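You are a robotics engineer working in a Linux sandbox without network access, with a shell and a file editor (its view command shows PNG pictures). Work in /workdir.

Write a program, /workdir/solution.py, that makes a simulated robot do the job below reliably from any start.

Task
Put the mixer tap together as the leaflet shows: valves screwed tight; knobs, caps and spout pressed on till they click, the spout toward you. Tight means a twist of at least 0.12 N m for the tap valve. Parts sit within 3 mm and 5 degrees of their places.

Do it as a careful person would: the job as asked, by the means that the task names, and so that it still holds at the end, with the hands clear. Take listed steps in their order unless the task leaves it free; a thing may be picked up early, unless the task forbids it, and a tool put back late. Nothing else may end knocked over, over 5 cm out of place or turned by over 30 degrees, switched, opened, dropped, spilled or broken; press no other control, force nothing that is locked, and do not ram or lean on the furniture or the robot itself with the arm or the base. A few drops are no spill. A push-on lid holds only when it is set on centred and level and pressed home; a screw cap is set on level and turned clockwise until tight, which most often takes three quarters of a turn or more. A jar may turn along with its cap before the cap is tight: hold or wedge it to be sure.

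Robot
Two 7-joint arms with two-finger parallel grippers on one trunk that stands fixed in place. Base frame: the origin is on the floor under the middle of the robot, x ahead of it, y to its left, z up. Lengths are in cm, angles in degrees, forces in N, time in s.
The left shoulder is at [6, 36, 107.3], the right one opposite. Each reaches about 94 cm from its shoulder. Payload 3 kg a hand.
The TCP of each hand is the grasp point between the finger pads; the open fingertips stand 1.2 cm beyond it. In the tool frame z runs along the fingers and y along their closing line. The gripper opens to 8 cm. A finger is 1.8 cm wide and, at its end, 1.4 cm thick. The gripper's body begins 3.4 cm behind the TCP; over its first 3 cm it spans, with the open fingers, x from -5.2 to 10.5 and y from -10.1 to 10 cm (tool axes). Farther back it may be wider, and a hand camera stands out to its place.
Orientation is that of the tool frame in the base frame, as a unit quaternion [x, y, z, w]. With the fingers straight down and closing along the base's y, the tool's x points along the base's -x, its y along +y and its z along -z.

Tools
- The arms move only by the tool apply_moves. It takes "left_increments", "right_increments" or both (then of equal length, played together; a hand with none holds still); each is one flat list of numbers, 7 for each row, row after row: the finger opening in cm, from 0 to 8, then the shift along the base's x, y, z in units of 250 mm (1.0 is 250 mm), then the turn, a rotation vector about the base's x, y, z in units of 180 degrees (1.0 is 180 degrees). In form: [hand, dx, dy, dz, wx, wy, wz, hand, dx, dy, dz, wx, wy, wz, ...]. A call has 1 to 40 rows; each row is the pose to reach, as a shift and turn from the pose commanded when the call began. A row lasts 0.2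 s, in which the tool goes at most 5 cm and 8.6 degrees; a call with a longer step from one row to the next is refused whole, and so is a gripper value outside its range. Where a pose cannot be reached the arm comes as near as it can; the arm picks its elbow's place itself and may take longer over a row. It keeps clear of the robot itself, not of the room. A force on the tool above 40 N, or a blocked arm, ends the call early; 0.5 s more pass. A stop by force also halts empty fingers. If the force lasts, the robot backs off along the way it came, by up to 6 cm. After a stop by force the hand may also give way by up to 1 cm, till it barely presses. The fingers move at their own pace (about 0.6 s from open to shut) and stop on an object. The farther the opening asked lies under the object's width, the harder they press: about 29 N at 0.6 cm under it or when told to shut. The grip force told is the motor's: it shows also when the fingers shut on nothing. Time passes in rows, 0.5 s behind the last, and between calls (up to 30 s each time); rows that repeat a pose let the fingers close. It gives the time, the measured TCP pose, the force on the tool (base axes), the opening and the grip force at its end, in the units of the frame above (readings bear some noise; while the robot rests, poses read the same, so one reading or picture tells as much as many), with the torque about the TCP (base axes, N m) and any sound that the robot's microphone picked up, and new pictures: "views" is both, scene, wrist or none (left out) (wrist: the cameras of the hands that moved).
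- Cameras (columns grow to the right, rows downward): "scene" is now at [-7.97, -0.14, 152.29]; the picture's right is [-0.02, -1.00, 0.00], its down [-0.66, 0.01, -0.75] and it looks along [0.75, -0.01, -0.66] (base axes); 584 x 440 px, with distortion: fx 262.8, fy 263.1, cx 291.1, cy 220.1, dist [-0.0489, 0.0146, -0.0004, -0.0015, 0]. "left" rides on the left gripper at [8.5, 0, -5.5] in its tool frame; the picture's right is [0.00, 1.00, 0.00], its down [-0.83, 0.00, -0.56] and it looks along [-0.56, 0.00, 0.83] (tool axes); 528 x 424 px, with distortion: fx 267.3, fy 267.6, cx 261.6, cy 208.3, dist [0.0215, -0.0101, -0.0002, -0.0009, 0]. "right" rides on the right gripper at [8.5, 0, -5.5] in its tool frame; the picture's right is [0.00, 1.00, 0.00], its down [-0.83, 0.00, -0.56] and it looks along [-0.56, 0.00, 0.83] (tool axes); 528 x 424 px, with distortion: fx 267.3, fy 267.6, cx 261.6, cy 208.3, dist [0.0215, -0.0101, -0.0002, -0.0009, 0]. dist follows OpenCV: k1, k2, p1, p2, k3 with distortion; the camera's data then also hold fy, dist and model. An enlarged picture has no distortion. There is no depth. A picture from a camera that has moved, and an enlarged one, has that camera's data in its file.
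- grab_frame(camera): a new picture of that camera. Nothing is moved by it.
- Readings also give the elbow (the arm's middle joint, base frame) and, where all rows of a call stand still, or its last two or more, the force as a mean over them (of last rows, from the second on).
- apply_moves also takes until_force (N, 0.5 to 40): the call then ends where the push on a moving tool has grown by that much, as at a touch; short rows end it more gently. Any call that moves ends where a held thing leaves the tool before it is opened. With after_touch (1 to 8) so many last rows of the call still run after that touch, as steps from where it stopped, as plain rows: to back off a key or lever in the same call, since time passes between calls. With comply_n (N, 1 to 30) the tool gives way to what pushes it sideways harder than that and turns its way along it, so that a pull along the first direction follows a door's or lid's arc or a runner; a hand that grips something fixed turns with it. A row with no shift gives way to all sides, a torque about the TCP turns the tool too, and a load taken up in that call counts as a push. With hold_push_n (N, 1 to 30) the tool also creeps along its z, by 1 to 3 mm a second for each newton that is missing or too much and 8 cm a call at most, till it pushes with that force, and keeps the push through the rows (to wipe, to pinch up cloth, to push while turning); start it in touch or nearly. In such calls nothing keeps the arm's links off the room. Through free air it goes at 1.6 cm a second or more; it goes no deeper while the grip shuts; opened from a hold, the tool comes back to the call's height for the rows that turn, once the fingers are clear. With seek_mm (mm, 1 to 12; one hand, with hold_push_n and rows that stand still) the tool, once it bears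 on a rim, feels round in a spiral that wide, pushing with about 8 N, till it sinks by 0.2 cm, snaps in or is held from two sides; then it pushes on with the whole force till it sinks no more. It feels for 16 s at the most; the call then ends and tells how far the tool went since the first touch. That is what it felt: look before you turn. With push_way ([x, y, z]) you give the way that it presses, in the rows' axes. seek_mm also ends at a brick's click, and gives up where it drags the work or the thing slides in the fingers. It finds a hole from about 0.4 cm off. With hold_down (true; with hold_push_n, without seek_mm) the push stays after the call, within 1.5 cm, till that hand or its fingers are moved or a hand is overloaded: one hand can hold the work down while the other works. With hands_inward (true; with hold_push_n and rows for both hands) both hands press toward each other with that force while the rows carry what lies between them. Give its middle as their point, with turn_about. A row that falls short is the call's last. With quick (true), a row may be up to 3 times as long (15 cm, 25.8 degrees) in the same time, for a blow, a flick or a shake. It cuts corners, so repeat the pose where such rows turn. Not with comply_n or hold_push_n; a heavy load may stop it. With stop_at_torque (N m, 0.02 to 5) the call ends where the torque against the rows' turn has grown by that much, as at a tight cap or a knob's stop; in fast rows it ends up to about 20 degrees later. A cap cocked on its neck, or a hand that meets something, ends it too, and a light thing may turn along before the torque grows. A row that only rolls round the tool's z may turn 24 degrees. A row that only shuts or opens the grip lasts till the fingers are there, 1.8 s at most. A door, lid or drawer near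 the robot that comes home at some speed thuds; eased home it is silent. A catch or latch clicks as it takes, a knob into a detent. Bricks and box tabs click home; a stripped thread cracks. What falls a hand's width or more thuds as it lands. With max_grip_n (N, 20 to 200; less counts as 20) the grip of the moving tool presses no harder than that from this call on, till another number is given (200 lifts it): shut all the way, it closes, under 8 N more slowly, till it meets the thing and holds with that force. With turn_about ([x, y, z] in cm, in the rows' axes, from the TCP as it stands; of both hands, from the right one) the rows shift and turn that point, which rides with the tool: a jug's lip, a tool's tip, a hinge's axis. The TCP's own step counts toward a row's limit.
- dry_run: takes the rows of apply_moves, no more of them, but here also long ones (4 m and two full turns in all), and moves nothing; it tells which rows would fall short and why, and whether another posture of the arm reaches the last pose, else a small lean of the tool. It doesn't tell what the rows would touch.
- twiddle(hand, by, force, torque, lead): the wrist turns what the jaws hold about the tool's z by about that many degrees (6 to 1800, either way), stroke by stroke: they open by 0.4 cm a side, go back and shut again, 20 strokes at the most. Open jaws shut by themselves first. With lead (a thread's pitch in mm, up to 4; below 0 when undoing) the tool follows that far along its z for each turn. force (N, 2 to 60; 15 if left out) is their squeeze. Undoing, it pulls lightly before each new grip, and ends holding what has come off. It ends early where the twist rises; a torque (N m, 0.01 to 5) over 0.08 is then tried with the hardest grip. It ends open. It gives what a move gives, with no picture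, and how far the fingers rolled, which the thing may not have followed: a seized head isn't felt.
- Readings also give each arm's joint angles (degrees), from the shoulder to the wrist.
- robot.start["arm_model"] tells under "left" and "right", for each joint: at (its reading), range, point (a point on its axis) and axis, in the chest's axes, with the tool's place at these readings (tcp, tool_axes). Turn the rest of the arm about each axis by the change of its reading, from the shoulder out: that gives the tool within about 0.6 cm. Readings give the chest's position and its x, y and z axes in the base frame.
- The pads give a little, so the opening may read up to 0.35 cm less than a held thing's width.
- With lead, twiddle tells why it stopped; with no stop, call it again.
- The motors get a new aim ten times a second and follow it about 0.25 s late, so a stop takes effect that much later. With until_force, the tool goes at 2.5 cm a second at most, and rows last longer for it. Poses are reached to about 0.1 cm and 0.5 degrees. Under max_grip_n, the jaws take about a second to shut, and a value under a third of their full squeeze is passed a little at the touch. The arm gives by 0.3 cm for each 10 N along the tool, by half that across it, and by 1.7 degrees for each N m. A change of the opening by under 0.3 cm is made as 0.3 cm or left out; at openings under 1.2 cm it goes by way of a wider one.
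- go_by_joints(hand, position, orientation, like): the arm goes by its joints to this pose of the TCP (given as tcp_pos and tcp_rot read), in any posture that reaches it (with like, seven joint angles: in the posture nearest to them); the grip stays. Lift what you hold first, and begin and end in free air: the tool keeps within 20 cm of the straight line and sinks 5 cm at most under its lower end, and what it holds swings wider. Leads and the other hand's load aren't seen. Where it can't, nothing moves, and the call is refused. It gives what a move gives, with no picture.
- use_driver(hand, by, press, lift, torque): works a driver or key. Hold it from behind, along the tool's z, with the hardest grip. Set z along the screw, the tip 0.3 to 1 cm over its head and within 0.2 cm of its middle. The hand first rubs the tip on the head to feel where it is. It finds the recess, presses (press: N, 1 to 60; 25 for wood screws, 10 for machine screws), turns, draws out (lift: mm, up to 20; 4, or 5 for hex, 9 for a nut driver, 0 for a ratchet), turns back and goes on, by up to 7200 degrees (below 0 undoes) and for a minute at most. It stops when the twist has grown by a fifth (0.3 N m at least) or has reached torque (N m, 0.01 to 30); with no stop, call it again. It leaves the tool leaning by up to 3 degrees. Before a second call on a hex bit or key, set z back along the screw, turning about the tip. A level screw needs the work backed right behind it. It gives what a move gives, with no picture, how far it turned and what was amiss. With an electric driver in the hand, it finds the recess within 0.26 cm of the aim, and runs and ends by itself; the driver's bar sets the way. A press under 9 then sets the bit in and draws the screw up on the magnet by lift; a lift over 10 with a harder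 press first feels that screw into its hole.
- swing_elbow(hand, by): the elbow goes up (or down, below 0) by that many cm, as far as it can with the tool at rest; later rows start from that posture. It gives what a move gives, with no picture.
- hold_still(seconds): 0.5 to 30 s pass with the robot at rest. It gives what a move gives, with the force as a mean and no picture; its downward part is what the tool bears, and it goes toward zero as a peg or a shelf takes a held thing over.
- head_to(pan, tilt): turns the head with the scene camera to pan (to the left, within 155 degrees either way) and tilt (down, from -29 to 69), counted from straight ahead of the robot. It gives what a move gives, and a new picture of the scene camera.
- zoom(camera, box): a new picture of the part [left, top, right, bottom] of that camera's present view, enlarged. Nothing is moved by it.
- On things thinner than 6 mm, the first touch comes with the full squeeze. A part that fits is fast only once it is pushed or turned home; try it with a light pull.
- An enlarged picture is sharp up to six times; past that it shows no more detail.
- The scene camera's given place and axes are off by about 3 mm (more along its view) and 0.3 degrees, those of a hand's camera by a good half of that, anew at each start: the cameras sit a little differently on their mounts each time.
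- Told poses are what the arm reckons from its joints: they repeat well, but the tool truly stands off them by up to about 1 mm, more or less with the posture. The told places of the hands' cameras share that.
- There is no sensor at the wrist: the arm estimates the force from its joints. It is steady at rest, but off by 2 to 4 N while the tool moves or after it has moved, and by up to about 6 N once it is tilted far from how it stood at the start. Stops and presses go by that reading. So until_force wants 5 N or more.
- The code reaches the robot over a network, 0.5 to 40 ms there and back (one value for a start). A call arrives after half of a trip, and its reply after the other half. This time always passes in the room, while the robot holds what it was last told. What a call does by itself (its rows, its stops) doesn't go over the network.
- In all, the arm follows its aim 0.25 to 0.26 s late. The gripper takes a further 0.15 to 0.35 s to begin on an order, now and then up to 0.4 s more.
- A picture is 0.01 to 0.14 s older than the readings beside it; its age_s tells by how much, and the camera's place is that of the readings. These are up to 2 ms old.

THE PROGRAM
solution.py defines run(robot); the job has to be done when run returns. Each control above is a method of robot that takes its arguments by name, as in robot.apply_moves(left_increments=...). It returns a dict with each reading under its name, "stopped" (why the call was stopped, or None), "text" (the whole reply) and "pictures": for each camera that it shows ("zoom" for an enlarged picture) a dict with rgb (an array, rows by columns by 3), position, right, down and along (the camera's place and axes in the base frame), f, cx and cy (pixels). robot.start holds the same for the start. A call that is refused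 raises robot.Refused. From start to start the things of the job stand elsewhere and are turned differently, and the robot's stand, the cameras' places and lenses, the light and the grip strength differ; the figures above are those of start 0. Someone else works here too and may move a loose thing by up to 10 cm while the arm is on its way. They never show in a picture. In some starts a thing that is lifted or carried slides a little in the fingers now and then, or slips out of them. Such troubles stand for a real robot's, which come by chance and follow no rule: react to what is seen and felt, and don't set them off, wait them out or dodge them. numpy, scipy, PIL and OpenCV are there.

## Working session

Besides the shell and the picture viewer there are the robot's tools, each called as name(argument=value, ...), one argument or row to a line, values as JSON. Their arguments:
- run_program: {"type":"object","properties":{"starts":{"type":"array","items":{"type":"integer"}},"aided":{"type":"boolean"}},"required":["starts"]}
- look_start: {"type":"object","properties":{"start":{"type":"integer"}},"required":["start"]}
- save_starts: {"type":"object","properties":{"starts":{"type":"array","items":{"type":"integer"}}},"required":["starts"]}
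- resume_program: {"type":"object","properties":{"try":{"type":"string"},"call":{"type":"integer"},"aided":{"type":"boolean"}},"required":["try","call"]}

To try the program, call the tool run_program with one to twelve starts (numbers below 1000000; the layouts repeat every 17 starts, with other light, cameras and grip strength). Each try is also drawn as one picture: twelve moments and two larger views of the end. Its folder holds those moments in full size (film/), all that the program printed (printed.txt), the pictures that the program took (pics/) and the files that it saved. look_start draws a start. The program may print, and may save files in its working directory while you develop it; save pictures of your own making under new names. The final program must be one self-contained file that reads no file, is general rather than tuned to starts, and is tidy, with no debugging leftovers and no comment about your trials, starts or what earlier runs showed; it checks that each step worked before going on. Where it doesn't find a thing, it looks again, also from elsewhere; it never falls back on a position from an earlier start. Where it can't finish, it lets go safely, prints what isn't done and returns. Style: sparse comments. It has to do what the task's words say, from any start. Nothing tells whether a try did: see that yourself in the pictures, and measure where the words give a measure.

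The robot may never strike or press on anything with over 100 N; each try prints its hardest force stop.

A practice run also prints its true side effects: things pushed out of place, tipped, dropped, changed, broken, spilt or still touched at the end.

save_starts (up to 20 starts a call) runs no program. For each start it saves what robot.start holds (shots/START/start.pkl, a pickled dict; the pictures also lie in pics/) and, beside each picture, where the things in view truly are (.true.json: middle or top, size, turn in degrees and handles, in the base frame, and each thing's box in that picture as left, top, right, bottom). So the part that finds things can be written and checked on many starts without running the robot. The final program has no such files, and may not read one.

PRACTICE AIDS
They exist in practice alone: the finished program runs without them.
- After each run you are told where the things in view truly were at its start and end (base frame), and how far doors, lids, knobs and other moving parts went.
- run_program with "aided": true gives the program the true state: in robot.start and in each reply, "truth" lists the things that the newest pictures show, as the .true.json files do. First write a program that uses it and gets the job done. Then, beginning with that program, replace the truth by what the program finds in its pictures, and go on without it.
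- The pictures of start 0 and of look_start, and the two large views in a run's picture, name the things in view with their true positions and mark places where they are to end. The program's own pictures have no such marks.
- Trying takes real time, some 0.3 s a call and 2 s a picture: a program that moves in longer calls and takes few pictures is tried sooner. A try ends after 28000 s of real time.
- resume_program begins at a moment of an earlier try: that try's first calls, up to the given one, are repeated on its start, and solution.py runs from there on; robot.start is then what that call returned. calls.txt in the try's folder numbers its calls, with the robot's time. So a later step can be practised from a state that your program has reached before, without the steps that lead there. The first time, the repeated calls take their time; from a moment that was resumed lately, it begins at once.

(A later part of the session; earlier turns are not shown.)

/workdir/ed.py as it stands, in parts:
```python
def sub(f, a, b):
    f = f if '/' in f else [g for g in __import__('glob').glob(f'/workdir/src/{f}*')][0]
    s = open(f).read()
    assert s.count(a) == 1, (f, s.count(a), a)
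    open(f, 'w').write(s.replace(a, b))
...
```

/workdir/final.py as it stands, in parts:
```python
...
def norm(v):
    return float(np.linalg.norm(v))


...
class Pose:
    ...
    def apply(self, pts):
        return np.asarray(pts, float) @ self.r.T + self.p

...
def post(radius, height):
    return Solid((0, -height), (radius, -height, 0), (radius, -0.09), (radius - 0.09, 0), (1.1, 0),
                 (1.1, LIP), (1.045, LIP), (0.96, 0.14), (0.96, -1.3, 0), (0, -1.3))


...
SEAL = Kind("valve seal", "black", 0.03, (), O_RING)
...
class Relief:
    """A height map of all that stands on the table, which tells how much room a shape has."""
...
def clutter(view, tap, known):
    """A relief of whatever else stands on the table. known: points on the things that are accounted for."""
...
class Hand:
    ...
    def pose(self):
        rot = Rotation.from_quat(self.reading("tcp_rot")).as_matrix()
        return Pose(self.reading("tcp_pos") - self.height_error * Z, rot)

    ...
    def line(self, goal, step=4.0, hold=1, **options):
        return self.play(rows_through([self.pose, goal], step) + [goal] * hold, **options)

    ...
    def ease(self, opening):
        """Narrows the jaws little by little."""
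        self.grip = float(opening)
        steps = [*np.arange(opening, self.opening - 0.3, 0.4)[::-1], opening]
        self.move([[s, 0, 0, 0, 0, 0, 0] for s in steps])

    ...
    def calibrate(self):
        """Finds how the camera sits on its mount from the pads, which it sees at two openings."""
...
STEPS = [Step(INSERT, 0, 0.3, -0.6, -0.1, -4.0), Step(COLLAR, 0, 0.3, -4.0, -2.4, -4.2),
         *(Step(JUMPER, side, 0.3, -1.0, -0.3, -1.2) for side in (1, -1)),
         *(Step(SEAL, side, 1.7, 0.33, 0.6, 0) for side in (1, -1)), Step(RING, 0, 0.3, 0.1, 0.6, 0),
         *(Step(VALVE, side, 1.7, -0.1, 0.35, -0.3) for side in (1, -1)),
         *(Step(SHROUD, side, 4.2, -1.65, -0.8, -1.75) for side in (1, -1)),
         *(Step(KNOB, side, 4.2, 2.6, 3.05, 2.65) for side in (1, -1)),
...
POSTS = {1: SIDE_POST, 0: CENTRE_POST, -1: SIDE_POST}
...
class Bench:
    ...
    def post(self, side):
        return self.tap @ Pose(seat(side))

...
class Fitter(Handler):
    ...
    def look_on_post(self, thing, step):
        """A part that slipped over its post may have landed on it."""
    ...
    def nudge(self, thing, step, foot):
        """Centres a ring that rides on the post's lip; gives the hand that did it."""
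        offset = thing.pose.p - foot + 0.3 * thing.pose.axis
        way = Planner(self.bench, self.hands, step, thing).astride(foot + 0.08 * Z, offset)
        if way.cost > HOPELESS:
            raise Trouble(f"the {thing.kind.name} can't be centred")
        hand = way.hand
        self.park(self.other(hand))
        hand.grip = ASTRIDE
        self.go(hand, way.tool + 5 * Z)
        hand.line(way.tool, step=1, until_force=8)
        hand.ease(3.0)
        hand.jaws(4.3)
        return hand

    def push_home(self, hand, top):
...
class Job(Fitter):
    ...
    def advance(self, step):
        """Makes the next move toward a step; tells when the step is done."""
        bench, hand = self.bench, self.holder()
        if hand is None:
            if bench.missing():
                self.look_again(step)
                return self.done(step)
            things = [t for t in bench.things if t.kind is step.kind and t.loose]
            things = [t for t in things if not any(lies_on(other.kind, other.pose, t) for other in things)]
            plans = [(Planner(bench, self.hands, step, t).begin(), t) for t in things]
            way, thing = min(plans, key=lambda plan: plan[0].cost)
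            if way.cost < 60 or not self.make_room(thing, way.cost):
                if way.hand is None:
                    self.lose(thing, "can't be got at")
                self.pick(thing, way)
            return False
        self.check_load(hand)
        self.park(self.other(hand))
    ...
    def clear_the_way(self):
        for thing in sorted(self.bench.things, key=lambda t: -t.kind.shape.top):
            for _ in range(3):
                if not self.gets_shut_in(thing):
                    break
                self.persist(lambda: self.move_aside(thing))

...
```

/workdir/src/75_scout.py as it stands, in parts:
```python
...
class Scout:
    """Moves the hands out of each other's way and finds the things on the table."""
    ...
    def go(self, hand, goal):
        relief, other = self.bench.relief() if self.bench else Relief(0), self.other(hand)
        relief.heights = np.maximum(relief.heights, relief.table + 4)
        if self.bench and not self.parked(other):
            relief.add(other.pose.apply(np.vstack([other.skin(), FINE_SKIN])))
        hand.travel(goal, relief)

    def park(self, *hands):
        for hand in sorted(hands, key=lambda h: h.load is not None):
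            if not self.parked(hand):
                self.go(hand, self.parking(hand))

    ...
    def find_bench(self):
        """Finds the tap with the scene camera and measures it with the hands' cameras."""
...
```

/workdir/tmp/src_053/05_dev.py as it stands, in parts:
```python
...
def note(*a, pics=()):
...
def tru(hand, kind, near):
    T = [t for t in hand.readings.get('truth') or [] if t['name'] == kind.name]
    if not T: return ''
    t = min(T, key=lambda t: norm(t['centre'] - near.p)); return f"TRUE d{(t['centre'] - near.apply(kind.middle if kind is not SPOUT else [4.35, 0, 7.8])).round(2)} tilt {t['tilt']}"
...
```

```bash
cd /workdir; cat x12.py; cat src/05_dev.py; cat build.sh; grep -l "arm_model" x*.py e*.py
```

```text
# experiments: seal dropped on seal; spout dropped over the bare table
import os
_RNG = np.random.default_rng(int.from_bytes(os.urandom(4), 'little'))
def _drop(self, hand):
    t = hand.load
    hand.jaws(max(hand.opening, 2.2 * t.kind.soft) + 1.6); hand.jaws(0); hand.dropped = True
    note("DROP", t.kind.name, (hand.pose @ t.held).p)
def _grab(self, step):
    self.persist(lambda: self.advance(step) or self.holder())
    return self.holder()
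def _assemble(self):
    for hand in self.hands:
        hand.calibrate()
        hand.grip = 8.0
    self.park(*self.hands)
    self.find_bench()
    self.clue = self.bench.tap.p
    self.clear_the_way()
    b = self.bench
    for step in STEPS:
        if step is STEPS[4]:
            hand = _grab(self, step)
            other = next(t for t in b.standing() if t.kind is SEAL)
            off = _RNG.uniform(0.1, 1.3) * heading(_RNG.uniform(0, 360)); note("offset", off)
            self.go(hand, hand.pose + (other.pose.p + off + 2.5 * Z - (hand.pose @ hand.load.held).p))
            _drop(self, hand)
        if step.kind is SPOUT:
            hand = _grab(self, step)
            here = (hand.pose @ hand.load.held).p
            spot = min(b.free_spots(hand.load, 6), key=lambda s: norm((s - (here + b.tap.p) / 2)[:2]))
            self.go(hand, hand.pose + (spot + 6 * Z - here))
            _drop(self, hand)
        try:
            self.persist(lambda: self.advance(step))
        except Trouble as e:
            if step.kind is not SEAL or self.holder(): raise
            note("GIVEUP", e)
            t = next(t for t in b.things if t.kind is SEAL and t.loose); t.step, t.pose = step, b.goal(step, step.home)
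Job.assemble = _assemble
import time as _time
np.set_printoptions(precision=3, suppress=True, linewidth=200)
_N = [0]
def note(*a, pics=()):
    _N[0] += 1
    with open('notes.txt', 'a') as f: print(_N[0], *[round(float(x), 3) if isinstance(x, (float, np.floating)) else x for x in a], file=f)
    ims = []
    for v, *sets in pics:
        im = np.ascontiguousarray(v.rgb.clip(0, 255).astype(np.uint8))
        for pts, col in zip(sets, ((0, 255, 255), (255, 0, 255), (0, 255, 0))):
            for u in v.project(pts):
                if abs(u).max() < 5000: cv2.circle(im, (int(u[0] * 8), int(u[1] * 8)), 4, col, -1, cv2.LINE_AA, 3)
        ims.append(cv2.copyMakeBorder(im[:900], 0, max(0, 425 - im.shape[0]), 0, 0, 0))
    if ims:
        cv2.imwrite(f"n{_N[0]:03d}_{str(a[0]).replace(' ', '_')}.jpg", np.hstack(ims)[..., ::-1], [1, 88])
def drawn(views, shape, pose):
    return [(v, pose.apply(outline(v, shape, pose, 0.12)[0])) for v in views]
def brief(r):
    return [l[:170] for l in r['text'].split('\n') if not any(l.startswith(k) for k in ('left_','right_','chest','head','time_s','truth','left joints','right joints'))]
def tru(hand, kind, near):
    T = [t for t in hand.readings.get('truth') or [] if t['name'] == kind.name]
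    if not T: return ''
    t = min(T, key=lambda t: norm(t['centre'] - near.p)); return f"TRUE d{(t['centre'] - near.apply(kind.middle if kind is not SPOUT else [4.35, 0, 7.8])).round(2)} tilt {t['tilt']}"
_T0 = _time.time()
import resource as _res
def hand_time(job): return f"q={[int(h.reading('joint angles')[2]) for h in job.hands]} mb={_res.getrusage(0).ru_maxrss//1024} t={job.hands[0].readings['time_s']:.0f} real={_time.time() - _T0:.0f} cpu={_time.process_time():.0f}"
#!/bin/bash
# build.sh [extra files]: solution.py = src + extra
cd /workdir; for f in src/*.py "$@"; do cat $f; echo; echo; done > solution.py; python -c "import ast;ast.parse(open('/workdir/solution.py').read())"
```

```bash
cd /workdir && python - <<'E'
import cv2,glob,numpy as np
fs=[glob.glob(f'runs/054_start108/pics/{n}_*zoom.png')[0] for n in (257,264,270,310,332,351)]
ims=[cv2.imread(f) for f in fs]
cv2.imwrite('tmp/a.png',np.vstack([np.hstack(ims[:3]),np.hstack(ims[3:])]))
E
cat x11.py; cat src/30_arm.py | head -50
```

```text
# stress: simulated slips
import os
_RNG = np.random.default_rng(int.from_bytes(os.urandom(4), 'little'))
_QUOTA, _follow = {}, Hand.follow
_P = 0.4
def _slipping(self, sweep, goal):
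    t = self.load
    if t is not None and t not in _QUOTA: _QUOTA[t] = 2 if t.kind is SPOUT else int(_RNG.random() < _P)
    if t is not None and _QUOTA[t] > 0 and _RNG.random() < 0.8:
        rows = rows_through([self.pose, self.pose, *sweep, goal, goal], self.stride + 0.3)
        k = int(min(_RNG.choice([3, 5, 8, 3, 22, 10, 16, 28, 3, 5, 9, 3, 5, 15, 11, 5, 3, 3, 6, 10, 5, 6, 5, 6]), len(rows) - 1)) - 2
        k = max(k, 0)
        _QUOTA[t] -= 1
        if k > 6: self.play(rows[:k - 6]); rows = rows[k - 6:]; k = 6
        start, wide = self.pose, max(self.opening, 2.2 * t.kind.soft) + 1.2
        rows = (rows + rows[-1:] * 4)[:k + 4]
        self.move([[0 if i < k else wide, *((p.p - start.p) / 25), *(rotvec(p.r @ start.r.T) / 180)] for i, p in enumerate(rows)])
        self.jaws(wide); self.jaws(0); self.dropped = True
        note("DROP", t.kind.name, k, (self.pose @ t.held).p, self.opening)
        raise Trouble("dropped")
    return _follow(self, sweep, goal)
Hand.follow = _slipping
# ---------------------------------------------------------------- kinematics

UNDERSIDE = 6.2 * unit(np.vstack([-Z, circle(1, 7) - 1.7 * Z, circle(1, 12) - 0.6 * Z, circle(1, 14)]))


def spin(axes, radians):
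    """Rotation matrices about unit axes, for arrays of either."""
    k = np.cross(np.eye(3), np.asarray(axes, float)[..., None, :])
    a = np.asarray(radians, float)[..., None, None]
    return np.eye(3) + np.sin(a) * k + (1 - np.cos(a)) * (k @ k)


def swing(a, b):
    """The shortest rotation that takes direction a to direction b."""
    axis = np.cross(a, b)
    return turn(unit(axis) if norm(axis) > 1e-9 else frame(a)[:, 0], angle(a, b))


def twist(first, second):
    """The roll about the tool's z between two orientations."""
    return bearing((swing(first[:, 2], second[:, 2]) @ first).T @ second[:, 0])


class Arm:
    """Forward and inverse kinematics of one arm, for many poses at once."""

    def __init__(self, start, name):
        model = start["arm_model"][name]
        chest, origin = np.array(start["chest axes"], float), np.array(start["chest position"], float)
        self.home = np.array(model["at"], float)
        self.points = origin + np.array(model["point"]) @ chest
        self.axes = unit(np.array(model["axis"]) @ chest)
        self.tcp = origin + np.array(model["tcp"]) @ chest
        self.tool = Rotation.from_matrix((np.array(model["tool_axes"]) @ chest).T).as_matrix()
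        self.shoulder = self.points[1]
        self.inward = -np.sign(self.shoulder[1] * self.axes[5, 1])
        self.low, self.high = (np.array(model["range"], float) + [5, -5]).T
        self.low[3] = 34

    def forward(self, q):
        steps = spin(self.axes, np.radians(q - self.home))
        rot, shift = np.tile(np.eye(3), (len(q), 1, 1)), np.zeros((len(q), 3))
        points, axes = [], []
        for i in range(7):
            points.append(rot @ self.points[i] + shift)
            axes.append(rot @ self.axes[i])
            rot = rot @ steps[:, i]
            shift = points[-1] - rot @ self.points[i]
        return rot @ self.tcp + shift, rot @ self.tool, np.stack(points, 1), np.stack(axes, 1)
```

View /workdir/tmp/a.png

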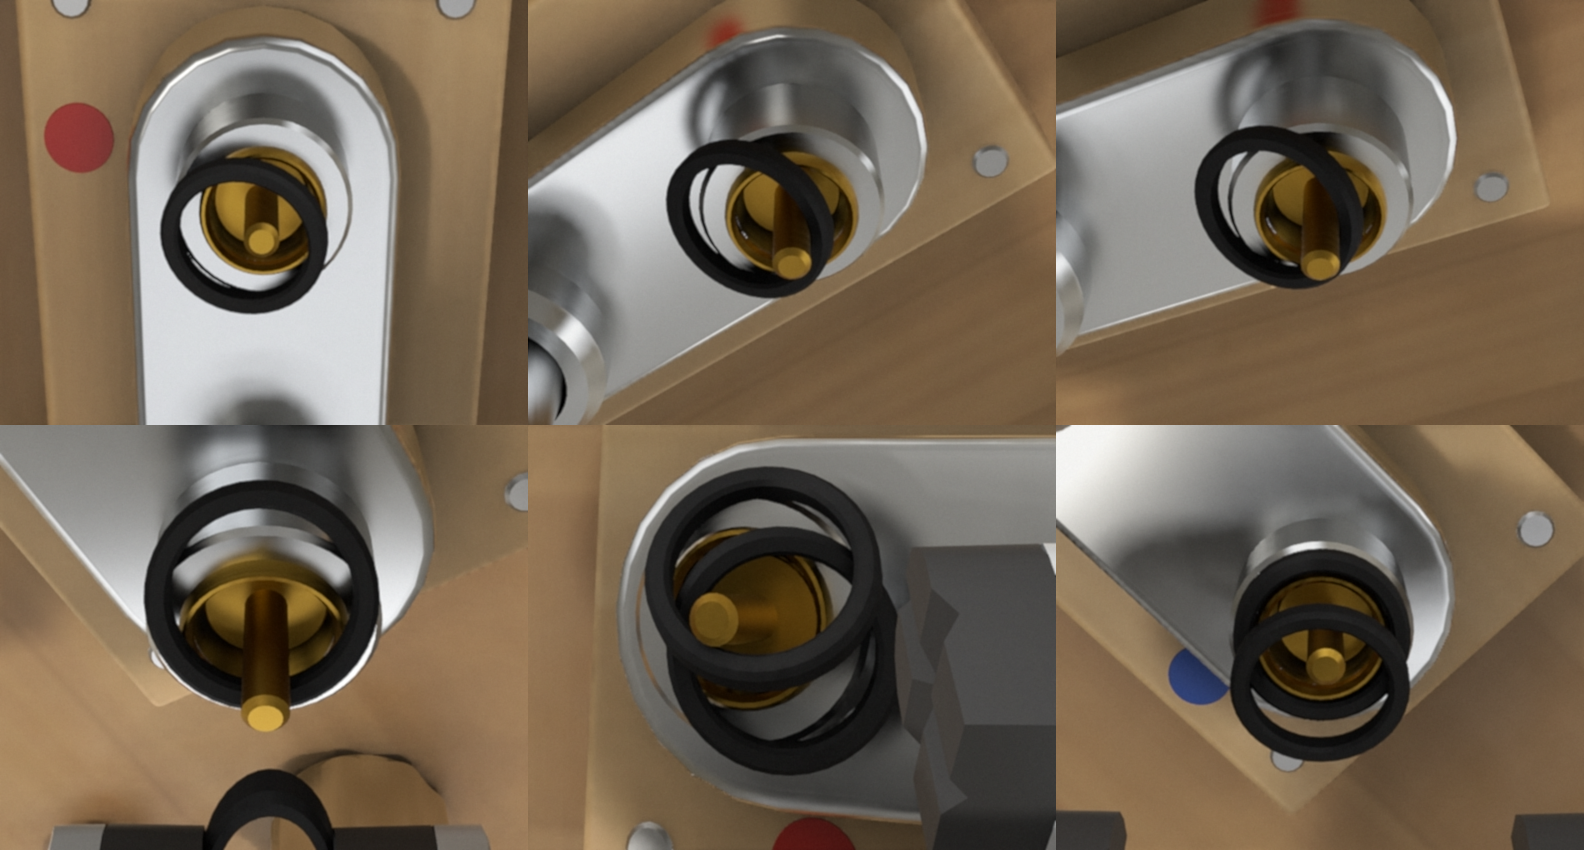

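```bash
cd /workdir && cat ed.py && cat t18.py | head -50 && grep -n "radius" src/20_solid.py | head && cat src/35_room.py
```

```text
def sub(f, a, b):
    f = f if '/' in f else [g for g in __import__('glob').glob(f'/workdir/src/{f}*')][0]
    s = open(f).read()
    assert s.count(a) == 1, (f, s.count(a), a)
    open(f, 'w').write(s.replace(a, b))
def between(f, a, b, new):
    f = f if '/' in f else [g for g in __import__('glob').glob(f'/workdir/src/{f}*')][0]
    s = open(f).read(); i = s.index(a); j = s.index(b, i + 1) if b else len(s)
    open(f, 'w').write(s[:i] + new + s[j:])
from t16 import *
import types
note=lambda *a,**k:None
def world(n):
    d,T,v,tap=setup(n); b=Bench(tap); T=list(T)
    for t in b.things:
        i=next(i for i,(k,P) in enumerate(T) if k is t.kind); t.pose=T.pop(i)[1]
    b.align_rack(); b.clutter=clutter(v,tap,b.points())
    st=pickle.load(open(f'shots/{n}/start.pkl','rb')); rb=types.SimpleNamespace(start=st); hs=[Hand(rb,dict(st),x) for x in ('left','right')]
    return b,hs
if __name__=='__main__':
  for n in [int(a) for a in sys.argv[1:]]:
    b,hs=world(n); out=[]; t0=time.time()
    for s in STEPS:
        c=[(Planner(b,hs,s,t),t) for t in b.things if t.kind is s.kind and t.loose]; c=[(p.begin(),p,t) for p,t in c]; w,p,t=min(c,key=lambda x:x[0].cost)
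        txt=f'{s.kind.name.split()[-1][:4]}:{w.cost:.0f}'
        if w.hand:
            o=p.onward(w.hand,w.grip); txt+=f'{w.hand.name[0]}{w.grip.tilt:.0f}'+{'fit':'','hand over':'H','set down':'R',None:'?'}[o.action]
            if o.action=='hand over':
                t.held=w.grip.pose.inverse(); w.hand.load=t; m=p.meetings(w.hand,o); w.hand.load=None; t.held=None; txt+=f'{len(m)}'
        out.append(txt); t.step=s; t.pose=b.goal(s,s.home)
    print(n,' '.join(out),round(time.time()-t0),flush=True)
52:    """A turned shape from its closed (radius, height) profile; a third entry marks a soft corner."""
58:        self.radius, self.top = self.profile.max(0)
# ---------------------------------------------------------------- clearance

class Gripper(Blocks):
    """The hand as boxes in the tool's axes, for a given opening."""
    FINGER = [((-0.9, 0, -0.6), (0.9, 1.42, 1.2)), ((-1, 0.6, -1.6), (1, 2.0, -0.6)),
              ((-1.1, 0.6, -3.4), (1.1, 2.7, -1.6))]
    PALM = [((-2.0, -10.2, -5), (2.0, 10.2, -3.4)), ((-2.7, -10.4, -10), (2.7, 10.4, -5)),
            ((-5.2, -1.65, -8.6), (-2.7, 1.65, -3.95)), ((6.9, -1.4, -7.7), (10.5, 1.4, -4.0)),
            ((2.7, -0.8, -10), (7.5, 0.8, -7))]
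    WRIST = [((-4.5, -2.6, -26), (4.5, 2.6, -10)), ((-3.2, -11, -17), (3.2, 11, -10))]

    def __init__(self, opening):
        right = np.array(self.FINGER) + opening / 2 * Y
        self.fingers = np.vstack([right, np.sort(right * [1, -1, 1], axis=1)])
        super().__init__(np.vstack([self.fingers, self.PALM[:2]]) + [[-0.03], [0.03]])

    def skin(self):
        return np.vstack([box_skin(self.fingers, 0.7), PALM_SKIN])


def box_gap(boxes, pts):
    low, high = np.asarray(boxes, float).transpose(1, 0, 2)[:, :, None]
    return float(np.linalg.norm(np.maximum(np.maximum(low - pts, pts - high), 0), axis=2).min())


def palm_gap(tool, pts):
    return box_gap(Gripper.PALM + Gripper.WRIST, tool.local(pts))


def box_skin(boxes, spacing):
    out = []
    for low, high in np.asarray(boxes, float):
        counts = np.ceil((high - low) / spacing).astype(int)
        cells = np.array(list(itertools.product(*[range(c + 1) for c in counts]))) / counts
        out.append(low + (high - low) * cells[((cells == 0) | (cells == 1)).any(1)])
    return np.vstack(out)


PALM_SKIN = np.vstack([box_skin(Gripper.PALM, 1.0), box_skin(Gripper.WRIST, 2.0)])
FINE_FINGERS = box_skin(Gripper(0.01).fingers, 0.5)
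FINE_SKIN = np.vstack([FINE_FINGERS, box_skin(Gripper.PALM, 0.45), box_skin(Gripper.WRIST, 1.5)])
FINE_SPREAD = np.pad(np.sign(FINE_FINGERS) * Y, ((0, len(FINE_SKIN) - len(FINE_FINGERS)), (0, 0)))


def cramp(room):
    """The cost of working with so little room."""
    return np.interp(room, [-2, -0.01, 0, 0.25, 0.5, 0.75, 1, 1.5, 2, 3], [400, 100, 40, 14, 6, 3, 1.6, 0.6, 0.2, 0])


class Relief:
    """A height map of all that stands on the table, which tells how much room a shape has."""
    CELL, ORIGIN, SIZE = 0.125, np.array([5.0, -85.0]), (1360, 1040)
    GAPS = (0.125, 0.25, 0.375, 0.5, 0.75, 1.0, 1.5, 2.0, 3.0)

    def __init__(self, table):
        self.table = table
        self.heights = np.zeros(self.SIZE, np.float32)
        self.layers = None

    def cells(self, pts):
        index = np.round((pts[..., :2] - self.ORIGIN) / self.CELL).astype(int)
        return np.clip(index[..., 1], 0, self.SIZE[0] - 1), np.clip(index[..., 0], 0, self.SIZE[1] - 1)

    def add(self, pts):
        np.maximum.at(self.heights, self.cells(pts), pts[:, 2])
        self.layers = None

    def gap(self, pts):
        """For each row of points the gap to the relief, up to 3; below 0 if they meet."""
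        if self.layers is None:
            self.layers = [cv2.morphologyEx(self.heights, cv2.MORPH_CLOSE, np.ones((5, 5), np.uint8))]
            for before, gap in zip((0,) + self.GAPS, self.GAPS):
                size = 2 * round((gap - before) / self.CELL) + 1
                disc = cv2.getStructuringElement(cv2.MORPH_ELLIPSE, (size, size))
                self.layers.append(cv2.dilate(self.layers[-1], disc) + 0.85 * (gap - before))
        cells, z = self.cells(pts), pts[..., 2]
        depth = np.maximum(np.maximum(self.layers[0][cells], self.table) - z, 0).sum(1)
        gaps = np.where(depth > 0, -0.02 - 0.05 * np.sqrt(depth), 0)
        free = np.flatnonzero(depth == 0)
        for gap, layer in zip(self.GAPS, self.layers[1:]):
            free = free[(z[free] > layer[cells[0][free], cells[1][free]]).all(1)]
            gaps[free] = gap
        return gaps

    def room(self, pos, rot, skin):
        """The gap for each pose of a hand, whose palm also keeps off the table."""
        pts = pos[:, None] + skin @ rot.transpose(0, 2, 1)
        return np.minimum(self.gap(pts), np.where(skin[..., 2] < -3.3, pts[..., 2], np.inf).min(1) - self.table)


def clutter(view, tap, known):
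    """A relief of whatever else stands on the table. known: points on the things that are accounted for."""
    relief, cell = Relief(tap.p[2]), 2 * Relief.CELL
    rows, cols = np.indices(np.array(Relief.SIZE) // 2)
    ground = np.dstack([np.dstack([cols, rows]) * cell + Relief.ORIGIN, np.full(rows.shape, relief.table)])

    def cells(pts):
        return tuple(index // 2 for index in relief.cells(pts))

    def morph(mask, operation, cm):
        size = 2 * round(cm / cell / 2) + 1
        return cv2.morphologyEx(mask, operation, cv2.getStructuringElement(cv2.MORPH_ELLIPSE, (size, size)))

    px = view.project(ground)
    colour = sample(view.log(2.0), px)
    warmth = colour[..., 0] - colour[..., 2]
    warm = warmth > 0.8 * np.median(warmth[cells(tap.apply(grid(12, 25, 0, step=1)))])
    ours, heights = np.zeros(rows.shape, np.uint8), np.zeros(rows.shape, np.float32)
    ours[cells(view.on_level(view.project(known), relief.table))] = 1
    ours = morph(ours, cv2.MORPH_DILATE, 2.5)
    wood = sample(view.paint("wood"), px) > 0.5
    labels = cv2.connectedComponents(morph(ours | (wood & warm), cv2.MORPH_OPEN, 6))[1]
    level = tap.local(ground)[..., :2]
    low, high = np.percentile(level[(labels == max(labels[cells(tap.p)], 1)) & (ours == 0)], [0.4, 99.6], axis=0)
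    table = ((level > low + [2, 0]) & (level < high)).all(2).astype(np.uint8)
    shown = morph((sample(view.rgb, px).max(2) > 0).astype(np.uint8), cv2.MORPH_ERODE, 1.5)
    other = morph(morph(1 - (ours | wood), cv2.MORPH_OPEN, 0.5), cv2.MORPH_CLOSE, 4)
    standing = other & morph(table, cv2.MORPH_ERODE, 5) & shown
    for height in range(2, 30, 2):
        heights[standing > 0] = relief.table + max(height, 6)
        standing &= other[cells(view.on_level(view.project(ground + height * Z), relief.table))]
        if height % 4 == 0 and height > 6:
            standing = morph(standing, cv2.MORPH_ERODE, 1)
    relief.heights = heights.repeat(2, 0).repeat(2, 1)
    return relief
```

```bash
cd /workdir && python - <<'E'
from ed import *
sub('85','''        self.go(hand, way.tool + 5 * Z)
        hand.line(way.tool, step=1, until_force=8)
''','''        self.go(hand, way.tool + 5 * Z)
        if thing.pose.apply(thing.kind.skin)[:, 2].min() < foot[2] - 0.15:
            hand.line(way.tool + -0.6 * Z, step=1, until_force=8)
            hand.ease(2 * POSTS[step.post].radius + 0.25)
        hand.line(way.tool, step=1, until_force=8)
''')
sub('85','"""Centres a ring that rides on the post\'s lip; gives the hand that did it."""','"""Centres a ring that rides on the post\'s lip or hangs over its shoulder; gives the hand that did it."""')
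sub('90','''            plans = [(Planner''','''            things = [t for t in things if norm((t.middle - bench.post(step.post).p)[:2]) < 2.5] or things
            plans = [(Planner''')
E
cat > x13.py <<'E'
# experiments: hooked seal (resumed); clearing the way
def _assemble(self):
    resumed = self.robot.start["time_s"] > 10
    if resumed:
        self.hands[0].line(self.hands[0].pose + 4 * Z); self.hands[1].line(self.hands[1].pose + 4 * Z)
        Scout.take_stock = Scout.hunt = Scout.feel_height = lambda *a, **k: None
    for hand in self.hands:
        hand.calibrate()
        hand.grip = 8.0
    self.park(*self.hands)
    self.find_bench()
    self.clue = self.bench.tap.p
    b = self.bench
    if not resumed:
        for t in b.things:
            if t.pose: note("thing", t.kind.name, t.pose.p, tru(self.hands[0], t.kind, t.pose))
        import pickle
        pickle.dump(dict(tap=(b.tap.p, b.tap.r), clutter=b.clutter.heights.astype(np.float16), things=[(t.pose.p, t.pose.r) if t.pose else None for t in b.things]), open("bench0.pkl", "wb"))
        self.clear_the_way()
        pickle.dump(dict(tap=(b.tap.p, b.tap.r), clutter=b.clutter.heights.astype(np.float16), things=[(t.pose.p, t.pose.r) if t.pose else None for t in b.things]), open("bench1.pkl", "wb"))
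        return
    b.clutter = Relief(b.table); b.rack = None
    thing = next(t for t in b.things if t.kind is SEAL)
    self.look_on_post(thing, STEPS[4])
    print("step", thing.step)
Job.assemble = _assemble
_run = run
def run(robot):
    if "left" not in (robot.start.get("pictures") or {}):
        robot.start["pictures"] = {n: robot.grab_frame(camera=n)["pictures"][n] for n in ("left", "right")}
    _run(robot)
E
./build.sh x13.py
```

```text
(no output)
```

resume_program(
  try="054_start108",
  call=222,
  aided=true,
)

```text
start 108: the program ran to its end; ended at 694 s after 70 calls; force stops 0; side effects: none; picture: runs/055_start108/film.png
truly, at the start (base frame, cm): valve seal middle [70.6, -24.1, 76.4], turned 171.0 degrees; valve seal middle [75.5, -24.8, 76.4], turned 171.0 degrees; spout ring middle [80.5, -25.6, 76.4], turned 171.0 degrees; spout collar middle [83.1, -14.3, 74.6], turned 142.0 degrees; flow insert middle [58.9, 46.6, 74.8], turned -135.0 degrees; washer jumper middle [66.7, 15.3, 75.4], turned -30.0 degrees; valve shroud middle [67.0, 25.6, 76.1], turned -11.0 degrees; washer jumper middle [62.5, -4.7, 75.4], turned 142.0 degrees; valve shroud middle [87.6, -5.1, 76.1], turned 109.0 degrees; tap valve middle [83.7, 35.3, 75.1], turned 43.0 degrees; tap knob middle [73.0, 32.6, 75.5], turned 157.0 degrees; red index cap middle [86.6, 22.4, 74.8], turned 174.0 degrees; tap valve middle [62.3, 7.7, 75.1], turned -136.0 degrees; tap knob middle [79.9, 24.2, 75.5], turned 142.0 degrees; blue index cap middle [55.3, -4.7, 74.7], turned -144.0 degrees; swan-neck spout middle [89.6, -27.0, 83.1], turned 81.0 degrees
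truly, at the end (base frame, cm): valve seal middle [70.6, -24.1, 76.4], turned 171.0 degrees; valve seal middle [76.0, 12.6, 81.6], turned 177.0 degrees; spout ring middle [80.5, -25.6, 76.4], turned 171.0 degrees; spout collar middle [76.0, 5.0, 80.2], turned 141.0 degrees; washer jumper middle [76.1, -2.7, 81.6], turned -41.0 degrees; valve shroud middle [67.0, 25.6, 76.1], turned -11.0 degrees; washer jumper middle [76.0, 12.6, 81.6], turned 157.0 degrees; valve shroud middle [87.6, -5.1, 76.1], turned 109.0 degrees; tap valve middle [83.7, 35.3, 75.1], turned 43.0 degrees; tap knob middle [73.0, 32.6, 75.5], turned 157.0 degrees; red index cap middle [86.6, 22.4, 74.8], turned 174.0 degrees; tap valve middle [62.3, 7.7, 75.1], turned -136.0 degrees; tap knob middle [79.9, 24.2, 75.5], turned 142.0 degrees; blue index cap middle [55.3, -4.7, 74.7], turned -144.0 degrees; swan-neck spout middle [89.6, -27.0, 83.1], turned 81.0 degrees; igniter button cap middle [61.0, 65.6, 75.6], turned 180.0 degrees
step Step(kind=<<run_path>.Kind object at 0x7f2e957402b0>, post=1, clear=1.7, low=0.33, high=0.6, home=0)
Not fitted: flow insert, spout collar, washer jumper, washer jumper, valve seal, spout ring, tap valve, tap valve, valve shroud, valve shroud, tap knob, tap knob, red index cap, blue index cap, swan-neck spout.
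```

run_program(
  starts=[113],
  aided=true,
)

```text
start 113: the program ran to its end; ended at 226 s after 73 calls; force stops 0; side effects: none; picture: runs/056_start113/film.png
truly, at the start (base frame, cm): valve seal middle [62.0, -24.4, 76.4], turned -171.0 degrees; valve seal middle [67.0, -23.6, 76.4], turned -171.0 degrees; spout ring middle [71.9, -22.9, 76.4], turned -171.0 degrees; spout collar middle [61.6, -7.5, 74.6], turned -95.0 degrees; flow insert middle [68.4, -10.4, 74.8], turned -55.0 degrees; washer jumper middle [62.8, 15.6, 75.4], turned 13.0 degrees; valve shroud middle [87.8, 20.1, 76.1], turned 152.0 degrees; washer jumper middle [67.4, 8.6, 75.4], turned 75.0 degrees; valve shroud middle [83.0, 5.4, 76.1], turned -69.0 degrees; tap valve middle [61.8, 32.4, 75.1], turned -79.0 degrees; tap knob middle [78.6, 24.6, 75.5], turned -176.0 degrees; red index cap middle [63.5, 20.2, 74.8], turned 68.0 degrees; tap valve middle [61.6, 4.4, 75.1], turned -38.0 degrees; tap knob middle [71.8, 35.1, 75.5], turned -140.0 degrees; blue index cap middle [85.3, -1.4, 74.8], turned -44.0 degrees; swan-neck spout middle [81.1, -21.5, 83.1], turned 99.0 degrees
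truly, at the end (base frame, cm): valve seal middle [62.0, -24.4, 76.4], turned -171.0 degrees; valve seal middle [67.0, -23.6, 76.4], turned -171.0 degrees; spout ring middle [71.9, -22.9, 76.4], turned -171.0 degrees; spout collar middle [61.6, -7.5, 74.6], turned -95.0 degrees; flow insert middle [68.4, -10.4, 74.8], turned -55.0 degrees; washer jumper middle [62.8, 15.6, 75.4], turned 13.0 degrees; valve shroud middle [87.8, 20.1, 76.1], turned 152.0 degrees; washer jumper middle [67.4, 8.6, 75.4], turned 75.0 degrees; valve shroud middle [61.1, -14.4, 76.1], turned -87.0 degrees; tap valve middle [61.8, 32.4, 75.1], turned -79.0 degrees; tap knob middle [78.6, 24.6, 75.5], turned -176.0 degrees; red index cap middle [63.5, 20.2, 74.8], turned 68.0 degrees; tap valve middle [61.6, 4.4, 75.1], turned -38.0 degrees; tap knob middle [71.8, 35.1, 75.5], turned -140.0 degrees; blue index cap middle [85.3, -1.4, 74.8], turned -44.0 degrees; swan-neck spout middle [81.1, -21.5, 83.1], turned 99.0 degrees
Not fitted: flow insert, spout collar, washer jumper, washer jumper, valve seal, valve seal, spout ring, tap valve, tap valve, valve shroud, valve shroud, tap knob, tap knob, red index cap, blue index cap, swan-neck spout.
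```

```bash
cd /workdir; tail -8 runs/055_start108/notes.txt | cut -c1-260; echo; cut -c1-230 runs/056_start113/notes.txt | grep -v " found "
```

```text
21 nudge [-0.265 -0.467  0.261] 1.6
22 after valve seal 0.47 0.837 [-0.039  0.065 -0.   ] [-0.095  0.076  0.993] TRUE d[-0.02  0.08  0.09] tilt 7
23 seated True False True
24 nudge [-0.068  0.088  0.297] 0.421
25 after valve seal 0.526 0.841 [ 0.048  0.068 -0.136] [0.004 0.011 1.   ] TRUE d[-0.02 -0.01  0.02] tilt 0
26 seated True True True
27 fly left True 3.0 [ 26.  38. -12.  59.   7.  83.  54.] [-35. -30.   0. 142.  -0.  67.   0.]
28 flown [-34. -30.  -0. 143.   0.  67.   0.]

1 mount left [ 0.114 -0.051 -0.047  0.028  0.     0.012]
2 mount right [ 0.002  0.029  0.033 -0.04   0.    -0.004]
3 fly right True 3.0 [  6.  -6.   6. 124.   1.  62.  12.] [-34. -30.   0. 142.   0.  67.   0.]
4 flown [-34. -30.  -0. 142.  -0.  67.   0.]
5 fly left True 3.0 [-12. -32. -20. 142. -11.  69.  10.] [ 31.  44.  -1.  53. -10.  83.  91.]
6 flown [32. 44. -3. 53. -9. 83. 91.]
7 fly left True 3.0 [ -0.  30.  28.  78.  -8.  66. -33.] [-35. -30.  -0. 142.   0.  67.   0.]
8 flown [-34. -30.  -1. 142.  -0.  68.   1.]
9 fly right True 3.0 [-34. -30.  -0. 142.  -0.  67.   1.] [ 27.  38.   1.  62.   6.  71. -34.]
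10 flown [ 27.  37.   0.  62.   6.  71. -34.]
11 tap 0.437 [75.614  4.746 73.489] [76.032  4.953 73.999] -0.176 [array([76.075,  4.949, 74.014]), array([75.993,  4.966, 73.95 ])]
26 feel right 0.0 0.25 -0.009 [-0.8 -0.1  4.3] 73.99
27 fly right True 3.0 [ 32.  54. -18.  38.  14.  90.  82.] [-34. -30.   0. 142.   0.  67.   0.]
28 flown [-34. -30.  -0. 143.  -0.  67.   1.]
29 fly left True 3.0 [-34. -30.  -1. 142.  -0.  67.   1.] [24. 47. -0. 47. -0. 85. -6.]
30 flown [23. 47.  2. 48. -2. 85. -6.]
31 feel left 0.0 0.25 0.041 [-1.1  3.1  3.7] 74.04
32 hunt [79.035  5.944 73.999] ['valve shroud', 'blue index cap']
35 clutter
36 survey []
37 thing flow insert [ 68.498 -10.431  73.998] TRUE d[-0.1   0.03  0.  ] tilt 0
38 thing spout collar [61.782 -7.462 73.996] TRUE d[-0.18 -0.04 -0.05] tilt 0
39 thing washer jumper [62.861 15.538 73.999] TRUE d[-0.06  0.06 -0.05] tilt 0
40 thing washer jumper [67.354  8.505 73.999] TRUE d[ 0.05  0.1  -0.05] tilt 0
41 thing valve seal [ 67.187 -23.596  76.198] TRUE d[-0.19 -0.    0.  ] tilt 0
42 thing valve seal [ 62.275 -24.355  76.198] TRUE d[-0.27 -0.05  0.  ] tilt 0
43 thing spout ring [ 72.222 -22.865  76.199] TRUE d[-0.32 -0.04  0.  ] tilt 0
44 thing tap valve [60.024  5.748 75.754] TRUE d[-0.07  0.02  0.05] tilt 108
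45 thing tap valve [61.373 34.305 75.756] TRUE d[0.03 0.19 0.05] tilt 108
46 thing valve shroud [87.63  19.923 73.998] TRUE d[0.17 0.18 0.  ] tilt 0
47 thing valve shroud [83.019  5.267 74.018] TRUE d[-0.02  0.13 -0.02] tilt 0
48 thing tap knob [78.461 24.42  73.997] TRUE d[ 0.14  0.18 -0.05] tilt 0
49 thing tap knob [71.685 34.916 73.997] TRUE d[ 0.12  0.18 -0.05] tilt 0
50 thing red index cap [63.414 20.073 73.998] TRUE d[0.09 0.13 0.05] tilt 0
51 thing blue index cap [85.38  -1.492 73.998] TRUE d[-0.08  0.09  0.05] tilt 0
52 thing swan-neck spout [ 76.866 -22.134  75.207] TRUE d[-0.4  -0.07  0.29] tilt 2
53 later tap valve 1.806 1.806
54 later tap valve 0.718 0.718
55 later valve shroud 3.427 3.427
56 later valve shroud inf inf
57 wedged left 10.256 [152.685  11.927   8.014  -0.092  -0.655   0.826] 5.228
58 wedged right 120.595 [207.853  27.175 -11.752   0.065  -0.653   0.986] 5.661
59 aside valve shroud 22.832
60 sight valve shroud 0.689 [82.998  5.362 74.066] [-0.021  0.096  0.048] [-0. -0.  1.] TRUE d[ 0.    0.04 -0.07] tilt 0
61 neighbour blue index cap 0.641 [-0.031  0.134  0.004] TRUE d[-0.05 -0.04  0.05] tilt 0
62 down [-0.03   0.076 -0.087] 0.75 [ 0.7  0.5 -0.7] False
63 grip 3.93 3.993 42.3
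64 held valve shroud 3.93 [-1.073  0.     4.461] 0.172 [-1.055  0.     4.458] [ 0.212  0.024 -0.977] 0.21 [-0.963 -0.015  4.362] [ 0.218  0.031 -0.975] TRUE d[ 0.11  0.23 -0.07] tilt 8 x [ 0.696 -0.686  0.211]
65 later valve shroud 0.232 0.232
66 later tap knob 0.527 0.527
67 later tap knob 1.66 1.66
68 later red index cap 0.498 0.498
69 later blue index cap inf inf
70 wedged left 121.436 [156.433  31.423   6.138   0.372  -0.931   0.751] 7.392
71 wedged right 113.582 [201.902  31.144  -5.083   0.282   0.958   0.909] 7.57
72 aside blue index cap inf
73 later blue index cap inf inf
74 wedged left 121.436 [156.433  31.423   6.138   0.372  -0.931   0.751] 7.392
75 wedged right 113.582 [201.902  31.144  -5.083   0.282   0.958   0.909] 7.57
76 aside blue index cap inf
77 later blue index cap inf inf
78 wedged left 121.436 [156.433  31.423   6.138   0.372  -0.931   0.751] 7.392
79 wedged right 113.582 [201.902  31.144  -5.083   0.282   0.958   0.909] 7.57
80 aside blue index cap inf
81 fly left True 3.0 [  13.   35.   41.   76.  -23.   64. -171.] [-35. -30.  -0. 142.   0.  67.   0.]
82 flown [-34. -30.   0. 142.   0.  67.   1.]
```

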